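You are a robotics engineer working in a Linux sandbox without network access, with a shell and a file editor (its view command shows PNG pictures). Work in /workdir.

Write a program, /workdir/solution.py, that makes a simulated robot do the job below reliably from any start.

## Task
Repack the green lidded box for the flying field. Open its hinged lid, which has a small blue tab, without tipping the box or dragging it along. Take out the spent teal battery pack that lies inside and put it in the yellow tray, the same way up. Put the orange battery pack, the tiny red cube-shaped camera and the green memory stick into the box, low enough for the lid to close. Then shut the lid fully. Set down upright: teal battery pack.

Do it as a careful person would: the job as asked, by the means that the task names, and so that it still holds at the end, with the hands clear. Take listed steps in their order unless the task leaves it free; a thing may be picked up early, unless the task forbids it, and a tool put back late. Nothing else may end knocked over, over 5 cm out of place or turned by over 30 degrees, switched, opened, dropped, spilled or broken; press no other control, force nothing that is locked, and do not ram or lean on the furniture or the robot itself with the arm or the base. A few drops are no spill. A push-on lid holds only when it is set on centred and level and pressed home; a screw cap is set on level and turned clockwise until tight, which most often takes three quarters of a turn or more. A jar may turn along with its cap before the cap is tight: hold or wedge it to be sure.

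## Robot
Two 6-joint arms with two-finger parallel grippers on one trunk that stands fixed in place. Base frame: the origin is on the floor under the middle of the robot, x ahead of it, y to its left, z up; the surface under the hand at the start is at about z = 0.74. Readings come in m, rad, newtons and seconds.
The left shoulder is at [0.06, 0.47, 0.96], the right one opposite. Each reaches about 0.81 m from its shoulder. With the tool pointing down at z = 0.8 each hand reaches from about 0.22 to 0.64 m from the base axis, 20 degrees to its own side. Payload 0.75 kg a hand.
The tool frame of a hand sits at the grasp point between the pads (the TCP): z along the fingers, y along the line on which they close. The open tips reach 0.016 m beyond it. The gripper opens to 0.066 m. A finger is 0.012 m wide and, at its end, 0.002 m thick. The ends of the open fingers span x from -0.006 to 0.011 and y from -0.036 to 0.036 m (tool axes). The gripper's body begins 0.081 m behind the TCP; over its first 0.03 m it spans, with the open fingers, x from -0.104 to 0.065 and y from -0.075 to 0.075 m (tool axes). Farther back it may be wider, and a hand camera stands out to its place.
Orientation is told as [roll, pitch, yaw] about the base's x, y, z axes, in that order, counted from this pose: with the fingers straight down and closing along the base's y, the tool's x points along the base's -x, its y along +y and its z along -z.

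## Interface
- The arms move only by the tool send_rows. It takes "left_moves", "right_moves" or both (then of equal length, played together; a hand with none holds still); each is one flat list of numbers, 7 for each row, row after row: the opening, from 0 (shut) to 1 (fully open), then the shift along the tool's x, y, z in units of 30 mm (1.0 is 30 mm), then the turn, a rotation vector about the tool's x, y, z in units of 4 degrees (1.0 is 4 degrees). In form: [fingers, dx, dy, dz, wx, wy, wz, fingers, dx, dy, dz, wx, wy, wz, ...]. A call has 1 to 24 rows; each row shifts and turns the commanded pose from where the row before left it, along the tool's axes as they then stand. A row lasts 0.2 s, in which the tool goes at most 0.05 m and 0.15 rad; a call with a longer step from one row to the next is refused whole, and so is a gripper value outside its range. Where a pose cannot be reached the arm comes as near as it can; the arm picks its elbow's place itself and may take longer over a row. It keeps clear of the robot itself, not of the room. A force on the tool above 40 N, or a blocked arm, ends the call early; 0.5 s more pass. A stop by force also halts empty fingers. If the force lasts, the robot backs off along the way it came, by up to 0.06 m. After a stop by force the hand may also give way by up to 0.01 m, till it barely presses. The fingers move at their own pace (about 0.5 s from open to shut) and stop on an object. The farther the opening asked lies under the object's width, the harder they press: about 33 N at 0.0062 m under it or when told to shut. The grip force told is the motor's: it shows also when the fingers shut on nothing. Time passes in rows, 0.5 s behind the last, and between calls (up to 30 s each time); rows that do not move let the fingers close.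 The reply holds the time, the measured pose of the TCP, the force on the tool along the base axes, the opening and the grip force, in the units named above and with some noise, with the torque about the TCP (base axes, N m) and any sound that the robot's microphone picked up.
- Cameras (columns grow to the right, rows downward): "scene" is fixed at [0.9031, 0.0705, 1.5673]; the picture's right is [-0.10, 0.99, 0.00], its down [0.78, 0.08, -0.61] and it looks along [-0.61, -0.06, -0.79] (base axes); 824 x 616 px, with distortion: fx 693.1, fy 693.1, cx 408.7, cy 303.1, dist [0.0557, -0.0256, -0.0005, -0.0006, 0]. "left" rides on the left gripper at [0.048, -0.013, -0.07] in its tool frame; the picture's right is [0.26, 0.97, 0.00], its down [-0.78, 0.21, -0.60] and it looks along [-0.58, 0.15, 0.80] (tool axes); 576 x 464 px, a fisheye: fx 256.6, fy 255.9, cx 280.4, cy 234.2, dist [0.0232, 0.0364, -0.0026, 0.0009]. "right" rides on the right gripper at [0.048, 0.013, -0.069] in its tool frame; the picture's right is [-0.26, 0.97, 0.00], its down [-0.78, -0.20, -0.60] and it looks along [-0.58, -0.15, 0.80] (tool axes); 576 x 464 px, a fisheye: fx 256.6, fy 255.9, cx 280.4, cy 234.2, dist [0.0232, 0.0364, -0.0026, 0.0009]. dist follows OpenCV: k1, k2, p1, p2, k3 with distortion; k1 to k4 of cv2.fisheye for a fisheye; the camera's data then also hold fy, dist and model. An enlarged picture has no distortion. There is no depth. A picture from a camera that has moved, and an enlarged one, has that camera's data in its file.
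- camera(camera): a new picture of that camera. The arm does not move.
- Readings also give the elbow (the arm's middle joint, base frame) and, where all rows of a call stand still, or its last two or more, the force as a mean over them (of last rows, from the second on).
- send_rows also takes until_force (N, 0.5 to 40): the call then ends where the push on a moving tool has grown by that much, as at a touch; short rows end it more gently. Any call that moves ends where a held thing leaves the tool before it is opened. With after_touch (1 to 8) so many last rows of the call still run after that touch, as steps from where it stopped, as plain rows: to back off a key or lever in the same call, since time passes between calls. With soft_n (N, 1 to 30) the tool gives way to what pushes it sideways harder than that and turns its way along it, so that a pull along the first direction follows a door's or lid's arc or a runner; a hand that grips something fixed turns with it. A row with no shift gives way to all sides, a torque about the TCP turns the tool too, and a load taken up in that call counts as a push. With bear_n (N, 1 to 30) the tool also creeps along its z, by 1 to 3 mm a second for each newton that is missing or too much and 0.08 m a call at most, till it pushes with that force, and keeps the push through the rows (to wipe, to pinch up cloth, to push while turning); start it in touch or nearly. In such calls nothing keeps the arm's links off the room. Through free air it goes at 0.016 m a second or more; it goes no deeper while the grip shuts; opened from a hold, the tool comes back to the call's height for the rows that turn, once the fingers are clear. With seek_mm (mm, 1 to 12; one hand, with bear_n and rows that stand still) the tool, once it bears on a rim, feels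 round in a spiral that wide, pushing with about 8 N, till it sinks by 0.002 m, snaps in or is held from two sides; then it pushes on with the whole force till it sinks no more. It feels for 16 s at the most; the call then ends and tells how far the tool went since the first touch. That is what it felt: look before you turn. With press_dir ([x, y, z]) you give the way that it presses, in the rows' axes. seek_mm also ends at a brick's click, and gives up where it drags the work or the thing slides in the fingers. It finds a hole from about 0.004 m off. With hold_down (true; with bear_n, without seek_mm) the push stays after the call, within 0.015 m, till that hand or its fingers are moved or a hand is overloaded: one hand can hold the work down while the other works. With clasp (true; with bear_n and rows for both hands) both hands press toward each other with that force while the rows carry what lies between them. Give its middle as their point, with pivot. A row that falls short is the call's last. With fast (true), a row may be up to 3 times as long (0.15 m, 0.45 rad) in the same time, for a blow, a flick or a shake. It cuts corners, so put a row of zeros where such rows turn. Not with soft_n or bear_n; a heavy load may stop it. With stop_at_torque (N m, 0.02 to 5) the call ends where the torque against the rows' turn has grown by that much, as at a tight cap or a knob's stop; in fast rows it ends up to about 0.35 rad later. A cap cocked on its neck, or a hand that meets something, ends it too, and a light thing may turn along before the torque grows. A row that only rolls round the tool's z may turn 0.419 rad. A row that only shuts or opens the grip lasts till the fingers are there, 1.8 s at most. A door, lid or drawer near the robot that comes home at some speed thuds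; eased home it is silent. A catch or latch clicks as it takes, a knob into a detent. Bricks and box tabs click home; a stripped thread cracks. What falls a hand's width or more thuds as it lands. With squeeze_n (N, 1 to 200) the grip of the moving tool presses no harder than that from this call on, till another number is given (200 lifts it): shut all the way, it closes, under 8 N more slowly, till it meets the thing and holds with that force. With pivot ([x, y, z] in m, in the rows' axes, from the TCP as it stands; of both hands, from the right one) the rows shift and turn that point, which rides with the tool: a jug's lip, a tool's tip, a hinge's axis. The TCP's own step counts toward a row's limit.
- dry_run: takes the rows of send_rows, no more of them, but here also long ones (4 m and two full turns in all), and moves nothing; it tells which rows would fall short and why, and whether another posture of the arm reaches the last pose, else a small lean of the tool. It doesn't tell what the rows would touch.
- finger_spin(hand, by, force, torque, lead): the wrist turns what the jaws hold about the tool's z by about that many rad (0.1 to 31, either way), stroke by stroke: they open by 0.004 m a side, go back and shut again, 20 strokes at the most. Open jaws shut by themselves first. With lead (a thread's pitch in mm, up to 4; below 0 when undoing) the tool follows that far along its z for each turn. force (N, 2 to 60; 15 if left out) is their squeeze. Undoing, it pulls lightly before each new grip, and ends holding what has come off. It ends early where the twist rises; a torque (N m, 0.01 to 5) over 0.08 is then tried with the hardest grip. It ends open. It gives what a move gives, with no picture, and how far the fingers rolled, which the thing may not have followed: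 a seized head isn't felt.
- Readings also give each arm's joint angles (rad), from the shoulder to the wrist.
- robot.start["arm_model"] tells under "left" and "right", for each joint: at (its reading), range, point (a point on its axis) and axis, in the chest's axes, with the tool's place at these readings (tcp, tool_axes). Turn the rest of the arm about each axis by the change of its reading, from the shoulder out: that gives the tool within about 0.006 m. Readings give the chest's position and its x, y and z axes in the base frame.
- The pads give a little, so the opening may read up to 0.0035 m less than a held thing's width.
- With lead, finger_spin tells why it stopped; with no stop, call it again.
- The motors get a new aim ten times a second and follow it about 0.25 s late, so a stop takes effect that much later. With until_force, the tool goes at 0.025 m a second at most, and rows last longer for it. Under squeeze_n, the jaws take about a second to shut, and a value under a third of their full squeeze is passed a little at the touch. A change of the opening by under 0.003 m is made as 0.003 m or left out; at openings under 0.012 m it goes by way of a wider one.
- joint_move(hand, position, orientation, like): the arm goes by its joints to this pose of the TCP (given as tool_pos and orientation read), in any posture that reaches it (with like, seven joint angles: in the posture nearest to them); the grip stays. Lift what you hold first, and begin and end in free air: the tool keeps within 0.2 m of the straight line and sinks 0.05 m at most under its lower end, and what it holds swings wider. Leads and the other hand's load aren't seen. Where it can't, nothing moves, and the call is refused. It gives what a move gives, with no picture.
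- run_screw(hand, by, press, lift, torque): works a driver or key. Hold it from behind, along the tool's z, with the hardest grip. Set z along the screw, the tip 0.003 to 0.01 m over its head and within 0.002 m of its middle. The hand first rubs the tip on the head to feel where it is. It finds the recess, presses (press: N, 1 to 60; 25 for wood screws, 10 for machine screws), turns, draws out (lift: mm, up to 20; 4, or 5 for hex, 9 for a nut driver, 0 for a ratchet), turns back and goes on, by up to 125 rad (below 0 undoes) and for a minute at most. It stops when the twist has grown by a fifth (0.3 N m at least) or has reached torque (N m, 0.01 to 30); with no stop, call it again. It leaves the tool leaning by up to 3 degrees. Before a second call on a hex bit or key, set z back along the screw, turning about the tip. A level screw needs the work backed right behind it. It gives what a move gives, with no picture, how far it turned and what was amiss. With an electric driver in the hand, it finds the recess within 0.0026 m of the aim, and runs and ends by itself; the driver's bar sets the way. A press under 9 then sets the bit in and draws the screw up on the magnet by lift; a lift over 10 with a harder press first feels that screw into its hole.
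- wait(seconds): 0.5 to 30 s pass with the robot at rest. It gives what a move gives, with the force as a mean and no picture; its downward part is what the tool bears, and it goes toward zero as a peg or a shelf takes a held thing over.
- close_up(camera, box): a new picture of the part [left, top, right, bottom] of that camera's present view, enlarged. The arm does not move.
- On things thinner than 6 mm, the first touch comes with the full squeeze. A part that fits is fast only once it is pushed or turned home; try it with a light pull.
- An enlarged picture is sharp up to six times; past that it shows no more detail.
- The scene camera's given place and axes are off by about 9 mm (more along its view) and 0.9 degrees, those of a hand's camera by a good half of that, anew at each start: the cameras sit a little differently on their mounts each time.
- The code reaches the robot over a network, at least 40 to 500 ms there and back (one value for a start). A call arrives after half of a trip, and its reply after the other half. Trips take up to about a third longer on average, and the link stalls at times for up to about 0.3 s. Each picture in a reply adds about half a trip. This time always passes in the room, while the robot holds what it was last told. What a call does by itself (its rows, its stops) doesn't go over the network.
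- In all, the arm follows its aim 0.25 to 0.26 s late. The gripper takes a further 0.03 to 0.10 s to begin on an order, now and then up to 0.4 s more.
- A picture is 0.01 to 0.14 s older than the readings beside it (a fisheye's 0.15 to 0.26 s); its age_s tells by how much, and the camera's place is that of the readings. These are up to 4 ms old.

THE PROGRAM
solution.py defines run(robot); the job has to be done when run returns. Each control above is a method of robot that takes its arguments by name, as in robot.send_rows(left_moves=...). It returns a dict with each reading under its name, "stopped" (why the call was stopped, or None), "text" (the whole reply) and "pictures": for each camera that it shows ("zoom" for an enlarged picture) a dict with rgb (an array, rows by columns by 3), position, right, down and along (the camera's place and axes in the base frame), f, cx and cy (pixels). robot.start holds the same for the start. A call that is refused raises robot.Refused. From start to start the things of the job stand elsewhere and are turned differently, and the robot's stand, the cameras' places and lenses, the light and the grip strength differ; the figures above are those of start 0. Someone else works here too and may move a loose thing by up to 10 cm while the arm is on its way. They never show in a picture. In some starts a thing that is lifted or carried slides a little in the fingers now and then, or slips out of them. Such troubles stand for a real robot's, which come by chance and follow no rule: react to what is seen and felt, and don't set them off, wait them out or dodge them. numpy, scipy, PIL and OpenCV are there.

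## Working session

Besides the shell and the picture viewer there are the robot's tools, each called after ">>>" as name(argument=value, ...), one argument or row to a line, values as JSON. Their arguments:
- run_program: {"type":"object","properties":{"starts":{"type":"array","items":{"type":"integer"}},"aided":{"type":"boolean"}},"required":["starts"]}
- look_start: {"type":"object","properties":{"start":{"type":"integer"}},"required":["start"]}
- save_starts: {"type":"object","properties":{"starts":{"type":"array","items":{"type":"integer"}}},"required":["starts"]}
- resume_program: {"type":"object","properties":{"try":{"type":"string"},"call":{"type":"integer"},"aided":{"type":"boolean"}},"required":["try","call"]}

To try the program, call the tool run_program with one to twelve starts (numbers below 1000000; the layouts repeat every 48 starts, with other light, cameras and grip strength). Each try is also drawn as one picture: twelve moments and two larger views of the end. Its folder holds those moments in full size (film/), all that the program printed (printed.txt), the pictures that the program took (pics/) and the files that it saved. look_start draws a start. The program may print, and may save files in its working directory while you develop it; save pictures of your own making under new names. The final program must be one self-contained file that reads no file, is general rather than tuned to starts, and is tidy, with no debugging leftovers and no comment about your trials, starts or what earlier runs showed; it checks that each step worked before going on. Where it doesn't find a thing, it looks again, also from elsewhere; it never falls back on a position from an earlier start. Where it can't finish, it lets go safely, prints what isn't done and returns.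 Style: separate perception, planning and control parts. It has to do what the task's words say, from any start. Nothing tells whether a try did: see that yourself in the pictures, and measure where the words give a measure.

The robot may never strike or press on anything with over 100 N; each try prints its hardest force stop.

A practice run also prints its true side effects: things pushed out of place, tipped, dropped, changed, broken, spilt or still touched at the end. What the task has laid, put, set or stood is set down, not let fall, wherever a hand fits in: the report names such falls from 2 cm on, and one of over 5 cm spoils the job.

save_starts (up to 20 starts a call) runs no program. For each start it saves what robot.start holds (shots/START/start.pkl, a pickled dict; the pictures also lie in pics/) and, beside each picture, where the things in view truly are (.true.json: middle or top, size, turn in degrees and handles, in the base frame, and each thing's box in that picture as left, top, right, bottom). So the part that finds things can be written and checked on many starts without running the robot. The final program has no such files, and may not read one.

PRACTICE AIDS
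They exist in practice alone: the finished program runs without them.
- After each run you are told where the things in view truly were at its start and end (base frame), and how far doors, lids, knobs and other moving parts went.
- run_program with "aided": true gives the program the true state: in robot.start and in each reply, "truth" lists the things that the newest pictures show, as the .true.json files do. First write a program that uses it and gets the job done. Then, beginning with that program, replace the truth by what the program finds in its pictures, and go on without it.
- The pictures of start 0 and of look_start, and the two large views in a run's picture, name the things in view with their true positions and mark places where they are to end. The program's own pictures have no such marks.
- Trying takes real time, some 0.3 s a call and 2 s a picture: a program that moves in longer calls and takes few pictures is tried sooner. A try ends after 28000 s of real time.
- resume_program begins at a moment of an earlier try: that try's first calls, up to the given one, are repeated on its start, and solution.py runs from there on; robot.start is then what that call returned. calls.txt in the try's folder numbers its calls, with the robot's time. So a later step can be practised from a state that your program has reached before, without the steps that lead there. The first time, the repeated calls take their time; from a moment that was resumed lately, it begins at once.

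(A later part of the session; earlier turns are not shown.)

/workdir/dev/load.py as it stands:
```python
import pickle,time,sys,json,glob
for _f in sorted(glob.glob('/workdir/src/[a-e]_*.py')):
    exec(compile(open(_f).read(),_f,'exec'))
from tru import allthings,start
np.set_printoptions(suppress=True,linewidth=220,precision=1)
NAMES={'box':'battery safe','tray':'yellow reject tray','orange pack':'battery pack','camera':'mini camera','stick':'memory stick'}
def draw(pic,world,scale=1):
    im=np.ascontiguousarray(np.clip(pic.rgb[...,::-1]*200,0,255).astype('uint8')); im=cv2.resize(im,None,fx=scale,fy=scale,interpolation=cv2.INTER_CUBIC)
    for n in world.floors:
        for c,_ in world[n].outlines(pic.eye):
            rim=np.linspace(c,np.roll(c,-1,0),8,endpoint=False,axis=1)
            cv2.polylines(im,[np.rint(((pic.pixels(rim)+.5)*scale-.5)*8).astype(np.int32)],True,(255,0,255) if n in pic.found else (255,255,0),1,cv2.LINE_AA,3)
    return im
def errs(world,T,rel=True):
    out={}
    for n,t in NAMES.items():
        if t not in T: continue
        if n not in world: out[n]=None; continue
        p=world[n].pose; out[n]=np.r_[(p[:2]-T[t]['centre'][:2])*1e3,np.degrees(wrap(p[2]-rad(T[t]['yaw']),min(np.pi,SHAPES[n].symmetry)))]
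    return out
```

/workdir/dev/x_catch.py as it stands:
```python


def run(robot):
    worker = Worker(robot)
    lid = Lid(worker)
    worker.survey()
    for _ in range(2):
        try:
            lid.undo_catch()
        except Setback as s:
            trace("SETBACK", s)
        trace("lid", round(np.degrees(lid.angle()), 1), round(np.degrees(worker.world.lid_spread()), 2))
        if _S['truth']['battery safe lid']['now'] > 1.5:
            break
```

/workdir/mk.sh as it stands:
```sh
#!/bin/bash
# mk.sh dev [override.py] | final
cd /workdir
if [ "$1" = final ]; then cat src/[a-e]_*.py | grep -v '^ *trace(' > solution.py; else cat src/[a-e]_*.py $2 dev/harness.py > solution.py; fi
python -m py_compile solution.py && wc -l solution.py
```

```bash
cd /workdir && cat src/c_planning.py | head -c 29500
```

```text
# ----------------------------------------------------------------------------
# Planning
# ----------------------------------------------------------------------------

OPEN_WIDTH = 0.066
TIP = np.array([0.004, 0.0, 0.016])
LID_AJAR, LID_HALF_OPEN, LID_OPEN = rad(1.3), rad(58), rad(105)


def filled(low, high, radius):
    """Balls (x, y, z, radius) that fill a block."""
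    lines = [np.linspace(a + 0.75 * radius, b - 0.75 * radius, max(2, round((b - a) / (1.5 * radius))))
             for a, b in zip(low, high)]
    return np.column_stack(grid(*lines, [radius]))


HAND_BODY = np.vstack([filled([-0.024, -0.076, -0.112], [0.024, 0.076, -0.078], 0.013),
                       filled([0.024, -0.028, -0.09], [0.066, 0.028, -0.063], 0.013),
                       filled([-0.122, -0.03, -0.15], [-0.03, 0.03, -0.098], 0.018),
                       [[-0.005, 0.0, z, 0.045] for z in (-0.135, -0.17, -0.2)]])


def hand_balls(width):
    """The hand at this opening as balls in the tool frame."""
    back, across, side = grid([0.0, 0.005, 0.011, 0.018, 0.027, 0.037, 0.048, 0.062, 0.076], [0, 0.5, 1], [-1, 1])
    radius = np.minimum(0.001 + 0.16 * back, 0.011)
    low, high = -0.001 - 0.42 * back + radius, 0.009 + 0.28 * back - radius
    x = np.maximum(low, -0.018) * (1 - across) + np.minimum(high, 0.018) * across
    fingers = np.column_stack([x, side * (width / 2 + np.minimum(0.24 * back, 0.013)), TIP[2] - back, radius])
    return np.vstack([fingers, HAND_BODY])


def arm_balls(model, path, local):
    """Centres of the balls of the hand (`local`) and the arm for each joint vector of a path, and their radii."""
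    elbow, wrist, tcp, tool = model.links(np.reshape(path, (-1, 6)))
    hand = tcp[:, None] + local[:, :3] @ np.swapaxes(tool, 1, 2)
    fore, upper = np.linspace(elbow, wrist, 6, axis=1), np.linspace(elbow, model.kin.shoulder, 6, axis=1)[:, 1:3]
    return np.concatenate([hand, fore, upper], 1), np.r_[local[:, 3], [0.045] * 8]


class Block:
    """An obstacle between two corners in a frame of its own; with `wall`, an open container."""

    def __init__(self, origin, axes, low, high, wall=None):
        self.middle, self.axes, self.wall = origin + axes @ np.add(low, high) / 2, axes, wall
        self.half = np.subtract(high, low) / 2
        self.extent = abs(axes) @ self.half

    def distance(self, points):
        beyond = abs((points - self.middle) @ self.axes) - self.half
        side = np.maximum(beyond[:, 0], beyond[:, 1])
        np.maximum(beyond, 0, out=beyond)
        if self.wall:
            beyond[:, 0] += np.maximum(-side - self.wall, 0)
        return np.sqrt(np.einsum("ij,ij->i", beyond, beyond))


class Obstacles:
    """What an arm must keep clear of: the table, the robot's stand, the things, clutter and the other arm."""

    NEAR = 0.04
    WHOLE_HAND = np.array([[0, 0, -0.02, 0.05], [0, 0, -0.09, 0.085], [-0.07, 0, -0.125, 0.07]])

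    def __init__(self, things, clutter, postures):
        self.things, self.clutter, self.postures = things, clutter, postures
        self.blocks = [Block(np.zeros(3), np.eye(3), [-0.2, -0.6, 0.7], [0.182, 0.6, 0.835]),
                       Block(np.zeros(3), np.eye(3), [-0.12, -0.04, 0.8], [-0.02, 0.04, 1.8])]
        for name, thing in things.items():
            x, y, z = thing.shape.size * [0.5, 0.5, 1]
            if name == "box":
                self.blocks += [Block(thing.hinge, thing.lid_axes, [-x, -0.161, 0], [x, 0.003, 0.004]),
                                Block(thing.hinge, thing.lid_axes, [-0.015, -0.172, -0.001], [0.015, -0.16, 0.005])]
                z = BOX_HEIGHT
            hollow = name == "tray" or name == "box" and thing.pose[3] > 0.5
            self.blocks.append(Block(thing.origin, thing.axes, [-x, -y, 0], [x, y, z], 0.004 if hollow else None))
        self.arms = {model: arm_balls(model, q, self.WHOLE_HAND) for model, q in postures.items()}

    def changed(self, **things):
        """The same with these things elsewhere, or (None) left out."""
        things = {name: thing for name, thing in {**self.things, **things}.items() if thing is not None}
        return Obstacles(things, self.clutter, self.postures)

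    def with_lid(self, angle):
        box = self.things["box"]
        return self.changed(box=Placed(box.shape, [*box.pose[:3], angle]))

    def clearance(self, model, path, balls, sink=0.0):
        """For each joint vector the least gap to an obstacle (up to NEAR), and the least height over clutter.
        The table counts as lower by `sink`."""
        centres, radii = arm_balls(model, path, balls)
        above = centres[..., 2] - radii - TABLE_Z
        gap = np.minimum((above + sink).min(1), self.NEAR)
        low, high = centres.min(0) - radii[:, None] - self.NEAR, centres.max(0) + radii[:, None] + self.NEAR
        for block in self.blocks:
            near = np.all((low < block.middle + block.extent) & (high > block.middle - block.extent), 1)
            if near.any():
                distance = block.distance(centres[:, near].reshape(-1, 3)).reshape(len(centres), -1)
                gap = np.minimum(gap, (distance - radii[near]).min(1))
        for other, ((spots,), sizes) in self.arms.items():
            for spot, size in zip(spots, sizes + 0.02) if other is not model else ():
                near = np.all((low < spot + size) & (high > spot - size), 1)
                if near.any():
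                    gap = np.minimum(gap, (np.linalg.norm(centres[:, near] - spot, axis=2) - radii[near]).min(1) - size)
        heights = self.clutter.height_at(centres)
        return gap, np.where(heights > 0, above - heights, 1.0).min(1)

    def cost(self, model, path, balls, least=0.001):
        """How awkward each joint vector is near the table: tight, over clutter, stretched or near a joint's limit.
        Infinite if it is out of reach or nearer than `least` to an obstacle."""
        path = np.reshape(path, (-1, 6))
        cost, usable = np.full(len(path), np.inf), np.flatnonzero(np.isfinite(path).all(1))
        if len(usable) > 30:
            usable = usable[self.clearance(model, path[usable], balls[::7], sink=0.016)[0] > least]
        if len(usable):
            q = path[usable]
            gap, over = self.clearance(model, q, balls, sink=0.016)
            span = np.linalg.norm(model.links(q)[1] - model.kin.shoulder, axis=1)
            strains = [(0.013 - gap) / 0.005, np.minimum(0.005 - over, 0.02) / 0.007, (span - 0.55) / 0.03,
                       (0.45 - q[:, 4]) / 0.2, (abs(q[:, 5]) - 2.7) / 0.3, (abs(q[:, 3]) - 1.5) / 0.5]
            cost[usable] = np.where((gap > least) & (span < 0.601), (np.maximum(strains, 0) ** 2).sum(0), np.inf)
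        return cost


def joint_line(begin, end, step=0.012):
    """Joint vectors from begin (left out) to end, with the hand moving about `step` from one to the next."""
    travel = abs(end - begin) @ [0.55, 0.55, 0.4, 0.2, 0.2, 0.1]
    return np.linspace(begin, end, int(travel / step / 1.5) + 2)[1:]


def route(obstacles, model, begin, end, balls):
    """Corners of a free joint path from begin to end, or None."""
    random = np.random.default_rng(0)
    ends = np.array([begin, end])
    end_gaps, end_overs = obstacles.clearance(model, ends, balls)
    positions, tools = model.pose(ends)

    def free(corners, margin, heed_clutter):
        path = np.vstack([joint_line(a, b) for a, b in zip([begin, *corners], corners)])
        gap, over = obstacles.clearance(model, path, balls)
        away = 0.25 * np.linalg.norm(model.pose(path)[0][:, None] - positions, axis=2)
        return (np.all(gap > np.minimum(margin, (end_gaps - 0.003 + away).min(1))) and
                (not heed_clutter or np.all(over > np.minimum(0.01, (end_overs - 0.01 + away).min(1)))))

    def retreats(index):
        shifts = [height * Z + back * unit((model.kin.shoulder - positions[index]) * [1, 1, 0]) + along * tools[index, :, 2]
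                  for height, back, along in zip(*grid([0.0, 0.05, 0.12, 0.2], [0.0, 0.06, 0.15], [0.0, -0.05]))]
        found = model.solve(positions[index] + np.array(shifts), tools[index])
        return [q for q in found if np.all(abs(q - ends[index]) < 1.2)] or [ends[index]]

    firsts, lasts = retreats(0), retreats(1)
    options = [[end]] + [[first, last, end] for first in firsts for last in lasts]
    for _ in range(120):
        first, last = firsts[random.integers(len(firsts))], lasts[random.integers(len(lasts))]
        middle = first + random.uniform(0, 1, 6) * (last - first) + random.normal(0, 0.25, 6) * [1, 1, 1, 0, 1, 0]
        if np.all((middle > model.kin.low + 0.1) & (middle < model.kin.high - 0.1)) and middle[4] > 0.3:
            options.append([first, middle, last, end])
    options.sort(key=lambda corners: np.linalg.norm(np.diff([begin, *corners], axis=0) * [3, 3, 2, 1, 1, 0.5], axis=1).sum())
    for margin, heed_clutter in ((0.025, True), (0.012, False)):
        for corners in options[:1] + options[1:40:3] + options[40::5]:
            if free(corners, margin, heed_clutter):
                return corners
    return None


def rest_joints(model):
    """A posture off to the arm's own side, out of the way of the other arm and the scene camera."""
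    return np.array([-0.25 * np.sign(model.kin.shoulder[1]), -0.2, 1.75, 0.0, 1.5, 0.0])


def viewpoints(obstacles, model, target, distance, near):
    """Postures from which the hand's camera sees a point from about this distance, those like `near` first."""
    heading, tilt, spin = grid(rad(np.arange(0, 360, 30)), rad([0, 15, 30, 45]), rad(np.arange(0, 360, 45)))
    tools = rot_z(heading) @ rot_y(tilt) @ rot_z(spin) @ DOWN
    sight = tools @ unit([-0.15, 0.0, 1.0])
    q = model.solve(target - distance * sight - tools @ [0.048, 0.0, -0.07], tools)
    cost = obstacles.cost(model, q, hand_balls(OPEN_WIDTH), least=0.03) + (tilt / rad(35)) ** 2
    cost += np.nan_to_num(((q - near) ** 2).sum(1))
    return [q[i] for i in np.argsort(cost) if np.isfinite(cost[i])]


def way_out(obstacles, model, q, height, loads):
    """The best straight path up and away from q, and its cost, for a hand that is each of `loads` (balls) on it."""
    position, tool = model.pose(q)
    best = None, np.inf
    for direction, price in ((unit(Z - tool[:, 2]), 0.0), (Z, 0.1), (-tool[:, 2], 0.2), (unit(0.5 * Z - tool[:, 2] + 0.4 * unit(model.kin.shoulder - position)), 0.5)):
        path = model.line(q, position + direction * height / direction[2], step=0.012) if price < best[1] else None
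        if path is not None:
            cost = price + max(obstacles.cost(model, [q, *path], balls).max() for balls in loads)
            best = min(best, (np.vstack([q, path]), cost), key=lambda option: option[1])
    return best


class Grip:
    """How a thing may be taken. Styles: height of the fingertips, play of the open jaws, price. The hand may
    lean across the thing or be skewed (degrees), and lie off its middle; it may be set down with a tilt."""

    def __init__(self, styles, leans, skews, offsets, tilts):
        self.styles, self.offsets = np.array(styles), offsets
        self.leans, self.skews, self.tilts = (sorted({*angles, *np.negative(angles)}) for angles in (leans, skews, tilts))


GRIPS = {
    "teal pack": Grip([(0.018, 0.022, 0), (0.026, 0.014, 1.5)], [0, 8], [0, 12, 24, 36], [0, -0.015, 0.015], [0]),
    "orange pack": Grip([(0.013, 0.022, 0), (0.016, 0.012, 1), (0.025, 0.01, 3)],
                        [0, 6, 12], [0, 12, 24], [0, -0.015, 0.015], [0, 10]),
    "camera": Grip([(0.003, 0.018, 0), (0.006, 0.01, 1.2)], [0, 8, 16, 24], [0, 12], [0], [0, 12, 24]),
    "stick": Grip([(0.0012, 0.016, 0), (0.0012, 0.009, 1.2)], [0, 6, 12], [0, 12, 24, 36], [0, -0.008, 0.008], [0, 10, 20]),
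}


class Grasp:
    """A thing's place in the hand, and the path up from where the hand takes it."""

    def __init__(self, name, model, choice, opening, origin, axes):
        self.name, self.model, self.choice, self.opening = name, model, choice, opening
        self.origin, self.axes, self.width = origin, axes, SHAPES[name].size[1]
        x, y, z = SHAPES[name].size * [0.5, 0.5, 1]
        points = np.column_stack(grid(np.linspace(-x, x, 7), [-y, 0, y], [0, z / 2, z]))
        self.balls = np.vstack([hand_balls(self.width), np.c_[origin + points @ axes.T, np.zeros(len(points))]])
        self.corners = origin + block([-x, -y, 0], [x, y, z]) @ axes.T
        self.path, self.cost = None, np.inf

    def thing(self, q, floor):
        """The thing as it stands when the hand lets go of it at q."""
        position, tool = self.model.pose(q)
        heading = tool @ self.axes[:, 0]
        pose = [*(position + tool @ self.origin)[:2], np.arctan2(heading[1], heading[0]), 0.0]
        return Placed(SHAPES[self.name], pose, floor)


def lift_height(floor):
    """Out of the box a thing has to rise over the rim; from the table a little less will do."""
    return BOX_HEIGHT + 0.02 if floor > TABLE_Z + TRAY_FLOOR else 0.06


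def cheapest(obstacles, model, q, prices, balls, least, count=500):
    """Indices of the usable joint vectors among those of lowest price, with their whole cost, best first."""
    reached = np.flatnonzero(np.isfinite(q).all(1) & np.isfinite(prices))
    reached = reached[np.argsort(prices[reached])]
    indices, costs = np.zeros(0, int), np.zeros(0)
    for first in range(0, len(reached), count):
        batch = reached[first:first + count]
        if len(costs) > 40 and np.sort(costs)[40] < prices[batch[0]]:
            break
        cost = prices[batch] + obstacles.cost(model, q[batch], balls, least)
        indices, costs = np.r_[indices, batch[np.isfinite(cost)]], np.r_[costs, cost[np.isfinite(cost)]]
    return indices[np.argsort(costs)], np.sort(costs)


def grasps(obstacles, name, model, like=None):
    """The best way for this arm to take a thing at each pitch of the hand, best first; with `like`,
    that grasp alone if it still fits."""
    thing, grip = obstacles.things[name], GRIPS[name]
    choices = np.array(grid([0, 180], np.arange(-50, 51, 10), grip.leans, grip.skews, grip.offsets,
                            range(len(grip.styles)))) if like is None else like.choice[:, None]
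    flip, pitch, lean, skew, offset, style = choices
    tip_height, play, price = grip.styles[style.astype(int)].T
    price = price + (pitch / 40) ** 2 + (1.7 * lean / max(grip.leans)) ** 2 + (skew / 18) ** 2 + (offset / 0.016) ** 2
    axes = rot_z(thing.pose[2] + rad(skew))
    tools = axes @ rot_x(rad(lean)) @ rot_y(rad(pitch)) @ rot_z(rad(flip)) @ DOWN
    width = thing.shape.size[1] / np.cos(rad(skew)) + 0.012 * np.tan(rad(abs(skew)))
    opening = np.minimum(np.round((width + play) / 0.002) * 0.002, OPEN_WIDTH)
    height = tip_height + 0.005 * abs(tools[:, 2, 0]) + opening / 2 * abs(tools[:, 2, 1])
    middles = thing.point(offset[:, None] * X)
    positions = middles + height[:, None] * Z - tools @ TIP
    q = model.solve(positions, tools)
    others, cost = obstacles.changed(**{name: None}), price.copy()
    for value in np.unique(opening):
        cost[opening == value] += others.cost(model, q[opening == value], hand_balls(value))
    found, tries = {}, {}
    for i in np.argsort(cost)[:np.isfinite(cost).sum()]:
        kind = flip[i], pitch[i]
        tries[kind] = tries.get(kind, 0) + 1
        if tries[kind] > 4 or kind in found and found[kind].cost < cost[i] + 1:
            continue
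        origin = middles[i] - offset[i] * axes[i, :, 0] - positions[i]
        grasp = Grasp(name, model, choices[:, i], opening[i], origin @ tools[i], tools[i].T @ axes[i])
        grasp.path, rest = way_out(others, model, q[i], lift_height(thing.floor), [hand_balls(opening[i]), grasp.balls])
        grasp.cost = price[i] + rest
        if grasp.cost < (found[kind].cost if kind in found else np.inf):
            found[kind] = grasp
    return sorted(found.values(), key=lambda grasp: grasp.cost)


class Spots:
    """Places where a thing may be set down: points on one floor, yaws, and a price for each."""

    def __init__(self, points, yaws, prices, upright=False):
        self.points, self.yaws, self.prices, self.upright = points, yaws, prices, upright
        self.floor = points[0, 2]


def spots_in_tray(tray):
    x, y, yaw = grid([0, -0.01, 0.01], [0, -0.01, 0.01], rad(np.arange(0, 360, 15)))
    points = tray.point(np.c_[x, y, 0 * x + TRAY_FLOOR])
    return Spots(points, tray.pose[2] + yaw, (x ** 2 + y ** 2) / 0.012 ** 2 + np.sin(yaw) ** 2, upright=True)


def spots_in_box(box, name, waiting, shoulders):
    """While other things are `waiting`, a spot costs by the share of the floor within easy reach that it takes up."""
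    x, y = grid(np.linspace(-0.09, 0.09, 13), np.linspace(-0.054, 0.054, 7))
    points = box.point(np.c_[x, y, 0 * x + BOX_FLOOR])
    front = min(shoulders, key=lambda shoulder: box.local(shoulder)[1])
    ease = np.clip((0.69 - np.linalg.norm((points - front)[:, :2], axis=1)) / 0.08, 0.01, 1)
    taken = np.exp(-(np.linalg.norm(points[:, None] - points, axis=2) / (SHAPES[name].size[0] / 2 + 0.025)) ** 2)
    index, yaw = grid(range(len(points)), rad(np.arange(0, 360, 15)))
    price = 12 * min(waiting, 2) * (taken @ ease) / ease.sum()
    return Spots(points[index], box.pose[2] + yaw, price[index] - price.min() + 0.2 * np.sin(2 * yaw) ** 2)


def spots_on_table(obstacles, name, shoulder):
    """Bare places with room round them where a thing lies handy for the arm at this shoulder."""
    clutter, size = obstacles.clutter, SHAPES[name].size
    bare = ndimage.binary_closing(clutter.bare & (clutter.heights == 0), iterations=2)
    points = clutter.feet[::3, ::3][ndimage.distance_transform_edt(bare)[::3, ::3] * clutter.CELL > size[1] / 2]
    room = points[:, 0] - 0.17
    for other, thing in obstacles.things.items():
        if other != name:
            beyond = np.maximum(abs(thing.local(points)[:, :2]) - thing.shape.size[:2] / 2, 0)
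            room = np.minimum(room, np.linalg.norm(beyond, axis=1))
    reach = points - shoulder
    price = (np.maximum(np.hypot(reach[:, 0], reach[:, 1]) - 0.52, 0) / 0.04) ** 2
    price += (np.maximum(0.065 - room, 0) / 0.015) ** 2 + (points[:, 1] / 0.15) ** 2
    index, yaw = grid(np.argsort(price)[:70], rad(np.arange(0, 360, 15)))
    askew = np.sin(yaw - np.arctan2(reach[index, 1], reach[index, 0])) ** 2
    return Spots(points[index], yaw, price[index] + 2 * askew, upright=True)


def placings(obstacles, grasp, spots, count=1):
    """The best ways to set a held thing down, each as the path up from there and its cost."""
    model, others, size = grasp.model, obstacles.changed(**{grasp.name: None}), SHAPES[grasp.name].size
    index, tilt = grid(range(len(spots.yaws)), rad([0] if spots.upright else GRIPS[grasp.name].tilts))
    tools = rot_z(spots.yaws[index]) @ rot_y(tilt) @ grasp.axes.T
    foot = SHAPES[grasp.name].parts[0].high[0] * abs(np.sin(tilt))
    q = model.solve(spots.points[index] + foot[:, None] * Z - tools @ grasp.origin, tools)
    loads = [grasp.balls, hand_balls(release_width(grasp))]
    price = spots.prices[index] + (foot / 0.004) ** 2 + ((q[:, 5] - grasp.path[0, 5]) / 4) ** 2
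    indices, _ = cheapest(others, model, q, price, np.vstack([loads[0][len(loads[1]):], loads[1]]), 0.004)
    found, used = [], []
    for i in indices[:30 * count]:
        if all(np.linalg.norm(spots.points[index[i]] - point) > 0.02 for point in used) or count == 1:
            path, rest = way_out(others, model, q[i], lift_height(spots.floor), loads)
            if path is not None:
                found.append((path, price[i] + rest))
                used.append(spots.points[index[i]])
        if len(found) == count + 2:
            break
    return sorted(found, key=lambda placing: placing[1])[:count]


def release_width(grasp):
    return grasp.width + 0.011


class Transfer:
    """A grasp, and the spots to which it is to take a thing; `staged` if these are only on the way."""

    def __init__(self, grasp, spots, cost, staged=False):
        self.grasp, self.spots, self.cost, self.staged = grasp, spots, cost, staged


def direct_transfer(obstacles, options, spots_for):
    """Of these grasps, the one that serves best to take a thing and set it on one of the spots."""
    best = Transfer(None, None, np.inf)
    for grasp in sorted(options, key=lambda grasp: grasp.cost):
        if grasp.cost + 1.5 > best.cost:
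            break
        spots = spots_for(grasp.model)
        for _, cost in placings(obstacles, grasp, spots):
            if grasp.cost + cost < best.cost:
                best = Transfer(grasp, spots, grasp.cost + cost)
    return best


def staged_transfer(obstacles, later, options, models, spots_for):
    """The best move of a thing to a spot on the table from which, among the `later` obstacles, it can go on."""
    best = Transfer(None, None, np.inf)
    for second in sorted(models, key=lambda model: np.linalg.norm(spots_for(model).points - model.kin.shoulder, axis=1).mean()):
        if not options or best.grasp:
            break
        name = options[0].name
        first = direct_transfer(obstacles, options, lambda _: spots_on_table(obstacles, name, second.kin.shoulder))
        for path, cost in placings(obstacles, first.grasp, first.spots, 3) if first.grasp else []:
            thing = first.grasp.thing(path[0], TABLE_Z)
            then = later.changed(**{name: thing})
            cost += first.grasp.cost + direct_transfer(then, grasps(then, name, second), spots_for).cost
            if cost < best.cost:
                spot = Spots(thing.origin[None], thing.pose[2:3], np.zeros(1), upright=True)
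                best = Transfer(first.grasp, spot, cost, staged=True)
            if best.cost < first.cost + 6:
                break
    return best


def best_transfer(obstacles, name, models, spots_for):
    """The next move that brings a thing to one of the spots: at one go or, where that is awkward, by a stage."""
    options = [grasp for model in models for grasp in grasps(obstacles, name, model)]
    direct = direct_transfer(obstacles, options, spots_for)
    if direct.cost < 8 + min([grasp.cost for grasp in options], default=0):
        return direct
    staged = staged_transfer(obstacles, obstacles, options, models, spots_for)
    return staged if staged.cost + 4 < direct.cost else direct


def early_transfer(obstacles, name, models, spots_for):
    """The move, if one is needed before the box is opened, of a thing that the open lid would shield."""
    later = obstacles.with_lid(LID_OPEN)
    shielded = min([grasp.cost for model in models for grasp in grasps(later, name, model)], default=np.inf)
    options = [grasp for model in models for grasp in grasps(obstacles, name, model)] if shielded > 6 else []
    return staged_transfer(obstacles, later, [grasp for grasp in options if grasp.cost < shielded - 3], models, spots_for)


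class Brace:
    """A hand set against a long wall of the box: the tool's point that touches, and its pose in the box's frame."""

    def __init__(self, model, opening, tip, point, tool, price):
        self.model, self.opening, self.price = model, opening, price
        self.tip, self.point, self.tool = np.array(tip), np.array(point), tool
        self.inward, self.end = -np.sign(point[1]) * Y, np.sign(point[0])

    def joints(self, box, gap=0.0, rise=0.0, roll=0.0):
        """The joints with the hand off the wall, higher, or rolled so that the finger nearer the tab rises."""
        tool = box.axes @ rot_y(self.end * roll) @ self.tool
        return self.model.solve(box.point(self.point - gap * self.inward + rise * Z) - tool @ self.tip, tool)

    def approach(self, box):
        return np.array([self.joints(box, gap, rise) for gap, rise in ((0.06, 0.06), (0.025, 0.0), (0.004, 0.0))])


PRY_ROLL = rad(24)


def catch_braces(obstacles, models):
    """The hands' places for undoing the catch, and their cost. The front hand has one fingertip just under the
    seam of the lid and the other lower, under the tab; the rear hand pushes against it."""
    box, others = obstacles.things["box"], obstacles.changed(box=None)
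    front, rear = sorted(models, key=lambda model: box.local(model.kin.shoulder)[1])
    end = np.sign(box.local(front.kin.shoulder)[0])
    fronts, rears = [], []
    for tilt, opening in zip(*grid([40, 45, 50, 55, 60], [0.046, 0.038])):
        tool = rot_z(end * rad(3)) @ rot_y(-end * rad(17)) @ rot_x(rad(tilt)) @ rot_z(rad(-90)) @ DOWN
        fronts.append(Brace(front, opening, [0.009, end * (opening / 2 + 0.001), 0.016],
                            [end * (opening + 0.006), -BOX_HALF[1], 0.062], tool,
                            ((tilt - 51) / 8) ** 2 + (0.046 - opening) / 0.008))
    for tilt, flip, roll in zip(*grid([30, 36, 42, 50, 58], [0, 180], [0, 12, 24])):
        opening = OPEN_WIDTH if roll == 0 else 0.046
        tool = rot_y(end * rad(roll)) @ rot_x(rad(-tilt)) @ rot_z(rad(flip - 90)) @ DOWN
        rears.append(Brace(rear, opening, [0.009 if flip else -0.001, 0.0, 0.016],
                           [end * 0.04, BOX_HALF[1], 0.06 - opening / 2 * np.sin(rad(roll))], tool,
                           ((tilt - 42) / 9) ** 2 + (roll / 9) ** 2 + flip / 360))

    def cost(brace):
        path = [*brace.approach(box), brace.joints(box, -0.004)]
        if brace.model is front:
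            path.append(brace.joints(box, -0.004, 0.008, PRY_ROLL))
        return brace.price + others.cost(brace.model, path, hand_balls(brace.opening)).max()

    front, rear = min(fronts, key=cost), min(rears, key=cost)
    return front, rear, cost(front) + cost(rear)


class Stroke:
    """A path on which shut fingertips lead the lid: its first and last poses are clear of the lid."""

    def __init__(self, model, path, cost):
        self.model, self.path, self.cost = model, path, cost


def lid_stroke(obstacles, models, angles, tracks, facing, spread):
    """The best stroke through these angles of the lid. Each track gives the fingertips' place at each angle, in
    the coordinates of the shut box, and a price. The fingers point within `spread` of `facing` (same axes)."""
    box = obstacles.things["box"]
    lids = [Placed(box.shape, [*box.pose[:3], angle]) for angle in angles]
    scenes = [obstacles.with_lid(max(angle, 0.0)) for angle in angles]
    heading, tilt, spin = grid(rad(np.arange(0, 360, 15)), rad([8, 20, 32, 44, 52, 60, 70, 80, 90]), rad([0, 90, 180, 270]))
    tools = rot_z(heading) @ rot_y(tilt) @ rot_z(spin) @ DOWN
    balls = hand_balls(0.0)
    balls = balls[balls[:, 2] < -0.015]

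    def clear_of(lid, point, axes):
        away = unit(-axes[..., 2] - 0.3 * np.sign(facing[2]) * lid.lid_axes[:, 2])
        return lid.lid_point(point) + 0.035 * away - axes @ TIP

    def ends(model, point, index):
        askew = np.arccos(np.clip(tools[:, :, 2] @ lids[index].lid_axes @ unit(facing), -1, 1))
        q = model.solve(lids[index].lid_point(point) - tools @ TIP, tools)
        price = np.where(askew < spread, 2 * (askew / spread) ** 2, np.inf)
        chosen, cost = (values[:80] for values in cheapest(scenes[index], model, q, price, balls, 0.004, count=150))
        off = model.solve(clear_of(lids[index], point, tools[chosen]), tools[chosen])
        return tools[chosen], q[chosen], cost + scenes[index].cost(model, off, balls)

    def stroke(model, track, first, last):
        axes = turn(np.linspace(0, 1, len(angles))[:, None] * turn_vector(last @ first.T)) @ first
        positions = np.array([lid.lid_point(point) for lid, point in zip(lids, track)]) - axes @ TIP
        path = model.through(np.vstack([clear_of(lids[0], track[0], first), positions, clear_of(lids[-1], track[-1], last)]),
                             np.array([first, *axes, last]))
        if path is None:
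            return Stroke(model, None, np.inf)
        return Stroke(model, path, max(scene.cost(model, q, balls)[0] for scene, q in zip(scenes, path[1:])))

    options = []
    for model in models:
        for track, price in tracks:
            (firsts, q0, cost0), (lasts, q1, cost1) = ends(model, track[0], 0), ends(model, track[-1], -1)
            swing = np.arccos(np.clip((np.einsum("aij,bij->ab", firsts, lasts) - 1) / 2, -1, 1))
            cost = price + cost0[:, None] + cost1 + 2 * swing ** 2 + 0.2 * ((q0[:, None] - q1) ** 2).sum(2)
            for a, b in zip(*np.unravel_index(np.argsort(cost, None)[:8], cost.shape)):
                options.append((cost[a, b], model, track, firsts[a], lasts[b]))
    best = Stroke(None, None, np.inf)
    for cost, *option in sorted(options, key=lambda option: option[0])[:40]:
        if cost + 0.5 < best.cost:
            found = stroke(*option)
            found.cost += cost
            best = min(best, found, key=lambda stroke: stroke.cost)
    return best


def lifting_stroke(obstacles, models):
    """From under the tab to half open."""
    box = obstacles.things["box"]
    models = [min(models, key=lambda model: box.local(model.kin.shoulder)[1])]
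    angles = np.linspace(box.pose[3] - rad(10), LID_HALF_OPEN, 18)
    radius = np.interp(angles, rad([3, 35]), [0.167, 0.148])
    tracks = [(HINGE + np.c_[0 * radius, -radius, 0 * radius - 0.004], 0.0)]
    return lid_stroke(obstacles, models, angles, tracks, [0, 1, 0.3], rad(68))


def pushing_stroke(obstacles, models, target):
    """From the lid's present angle to the target, on its inner face to open it or on its outer face to shut it."""
    box = obstacles.things["box"]
    way = np.sign(target - box.pose[3])
    angles = np.linspace(box.pose[3],
```

```bash
cd /workdir && tail -n 16 src/c_planning.py && cat dev/cs.py dev/rp.py && ls runs | tail -30 && ./mk.sh dev dev/x_catch.py
```

```text
    angles = np.linspace(box.pose[3] - rad(10), LID_HALF_OPEN, 18)
    radius = np.interp(angles, rad([3, 35]), [0.167, 0.148])
    tracks = [(HINGE + np.c_[0 * radius, -radius, 0 * radius - 0.004], 0.0)]
    return lid_stroke(obstacles, models, angles, tracks, [0, 1, 0.3], rad(68))


def pushing_stroke(obstacles, models, target):
    """From the lid's present angle to the target, on its inner face to open it or on its outer face to shut it."""
    box = obstacles.things["box"]
    way = np.sign(target - box.pose[3])
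    angles = np.linspace(box.pose[3], target, int(abs(target - box.pose[3]) / rad(5)) + 2)
    end = np.sign(box.local(models[0].kin.shoulder)[0])
    tracks = [(np.tile(HINGE + [end * along, -radius, 0.0015 - 0.004 * way], (len(angles), 1)),
               (along / 0.09) ** 2 + (0.148 - radius) / 0.01)
              for along, radius in zip(*grid([0.0, 0.05, 0.1], [0.148, 0.12] if target else [0.148]))]
    return lid_stroke(obstacles, models, angles, tracks, way * Z, rad(68 if target else 55))
# compact catch logs: cs.py RUN [starts]
import sys,glob,re
for f in sorted(glob.glob(f'/workdir/runs/{sys.argv[1]}_start*/log.txt'),key=lambda f:int(re.search(r'start(\d+)',f)[1])):
    s=re.search(r'start(\d+)',f)[1]
    if len(sys.argv)>2 and s not in sys.argv[2:]: continue
    out=[]; roll=False; mx=0
    for l in open(f):
        if '] catch ' in l:
            n=[float(x) for x in re.findall(r'-?\d+\.?\d*',l)]
            h=n[1]; B=n[2:5]; A=n[5]; R=n[6:9]; lid=n[-1]; t=n[-2]
            mx=max(mx,sum(v*v for v in n[9:12])**.5,sum(v*v for v in n[12:15])**.5)
            out.append('%.1f'%B[2]+('/%.0f'%(B[2]-A) if roll else '')+('L%.1f'%lid if lid>.25 else '')+('T%.0f'%t if t else ''))
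        elif '] clamp' in l:
            f_=float(l.split()[2]); roll=f_>17
            if f_>17: out.append('|%d'%f_)
            if f_==0: out.append('(max %.0f R%.0f)'%(mx,R[2])); mx=0
        elif '] expected' in l: out.append('E'+l.split()[2])
        elif 'SETBACK' in l or 'stopped in' in l or 'Error' in l: out.append('<'+l.split('|')[0].strip()[:60]+'>')
        elif '] lid' in l: out.append(l.split('|')[0].split(']')[1]+l.split('|')[1].strip()+'\n  ')
    print(s,' '.join(out).strip())
# replay perception: rp.py RUN [calls to draw...]   (env Q=1: only large errors)
from load import *
import os,types
NM={'box':'battery safe','tray':'yellow reject tray','orange pack':'orange','teal pack':'teal','camera':'mini camera','stick':'memory stick'}
def replay(run,show=(),quiet=False,hook=None):
    st,ev=pickle.load(open(glob.glob(f'/workdir/runs/{run}'+('' if run.endswith('/') else '*/')+'events.pkl')[0],'rb'))
    M={k:ArmModel(st,k) for k in('left','right')}; w=World(list(M.values())); ims=[]
    def c(x):
        if isinstance(x,str) and x in M: return M[x]
        if isinstance(x,dict) and 'held' in x: return types.SimpleNamespace(name=x['held'],model=M[x['side']],corners=x['corners'],origin=x['origin'],axes=x['axes'])
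        return x
    for name,a,k,T,call in ev:
        a=[c(x) for x in a]; k={n:c(x) for n,x in k.items()}
        if hook: hook(w,name,a,k,call)
        if name=='disturb' and k: a,k=[k['lid']],{}
        out=getattr(w,name)(*a,**k)
        if name!='observe': continue
        s=''; bad=False
        b=w['box'].pose[:2]-T['battery safe']['centre'][:2] if 'box' in w and 'battery safe' in T else np.zeros(2)
        for n in out.found:
            if n=='seam': s+=' seam'; continue
            p=w[n].pose; t=T.get(NM[n])
            if t is None: s+=' %s?'%n[:3]; continue
            cc=np.array(t['centre'][:2]); y=rad(t['yaw'])
            if n=='camera': y-=np.pi/2; cc=cc-0.0055*np.array([np.cos(y),np.sin(y)])
            e=(p[:2]-cc-(b if n!='box' else 0))*1e3; ey=np.degrees(wrap(p[2]-y,2*np.pi if n in('box','camera') else np.pi))
            s+=' %s(%.0f,%.0f,%.0f)'%(n[:3],*e,ey); bad|=np.hypot(*e)>(15 if n=='box' else 10) or abs(ey)>5
            if n=='box':
                L=T.get('battery safe lid',{}).get('now',-1); s+='lid%.1f/%.1f'%(np.degrees(p[3]),L); bad|=abs(np.degrees(p[3])-L)>(1 if L<5 else 4)
        if bad and call>0 or not quiet or call in show: print(run,call,a[1].side if len(a)>1 and a[1] else 'scene',s)
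        if call in show:
            im=draw(out,w); im[~out.usable]=im[~out.usable]//2+np.uint8([60,0,0]); ims.append(cv2.resize(im,(int(im.shape[1]*464/im.shape[0]),464),interpolation=cv2.INTER_AREA))
        if show and call>=max(show): break
    if ims:
        rows=[np.hstack(ims[i:i+3]) for i in range(0,len(ims),3)]; W=max(r.shape[1] for r in rows)
        cv2.imwrite('/workdir/v/a.png',np.vstack([np.pad(r,((0,0),(0,W-r.shape[1]),(0,0))) for r in rows]))
    return w
if __name__=='__main__':
    replay(sys.argv[1],[int(a) for a in sys.argv[2:]],quiet=bool(os.environ.get('Q')) or len(sys.argv)>2)
027_start13
028_start13
029_start0
029_start13
030_start13
030_start2
031_start1
031_start17
031_start2
031_start24
031_start25
031_start3
031_start37
031_start4
031_start5
031_start6
031_start7
031_start8
032_start1
032_start10
032_start17
032_start2
032_start24
032_start25
032_start28
032_start37
032_start6
032_start7
032_start8
032_start9
2014 solution.py
```

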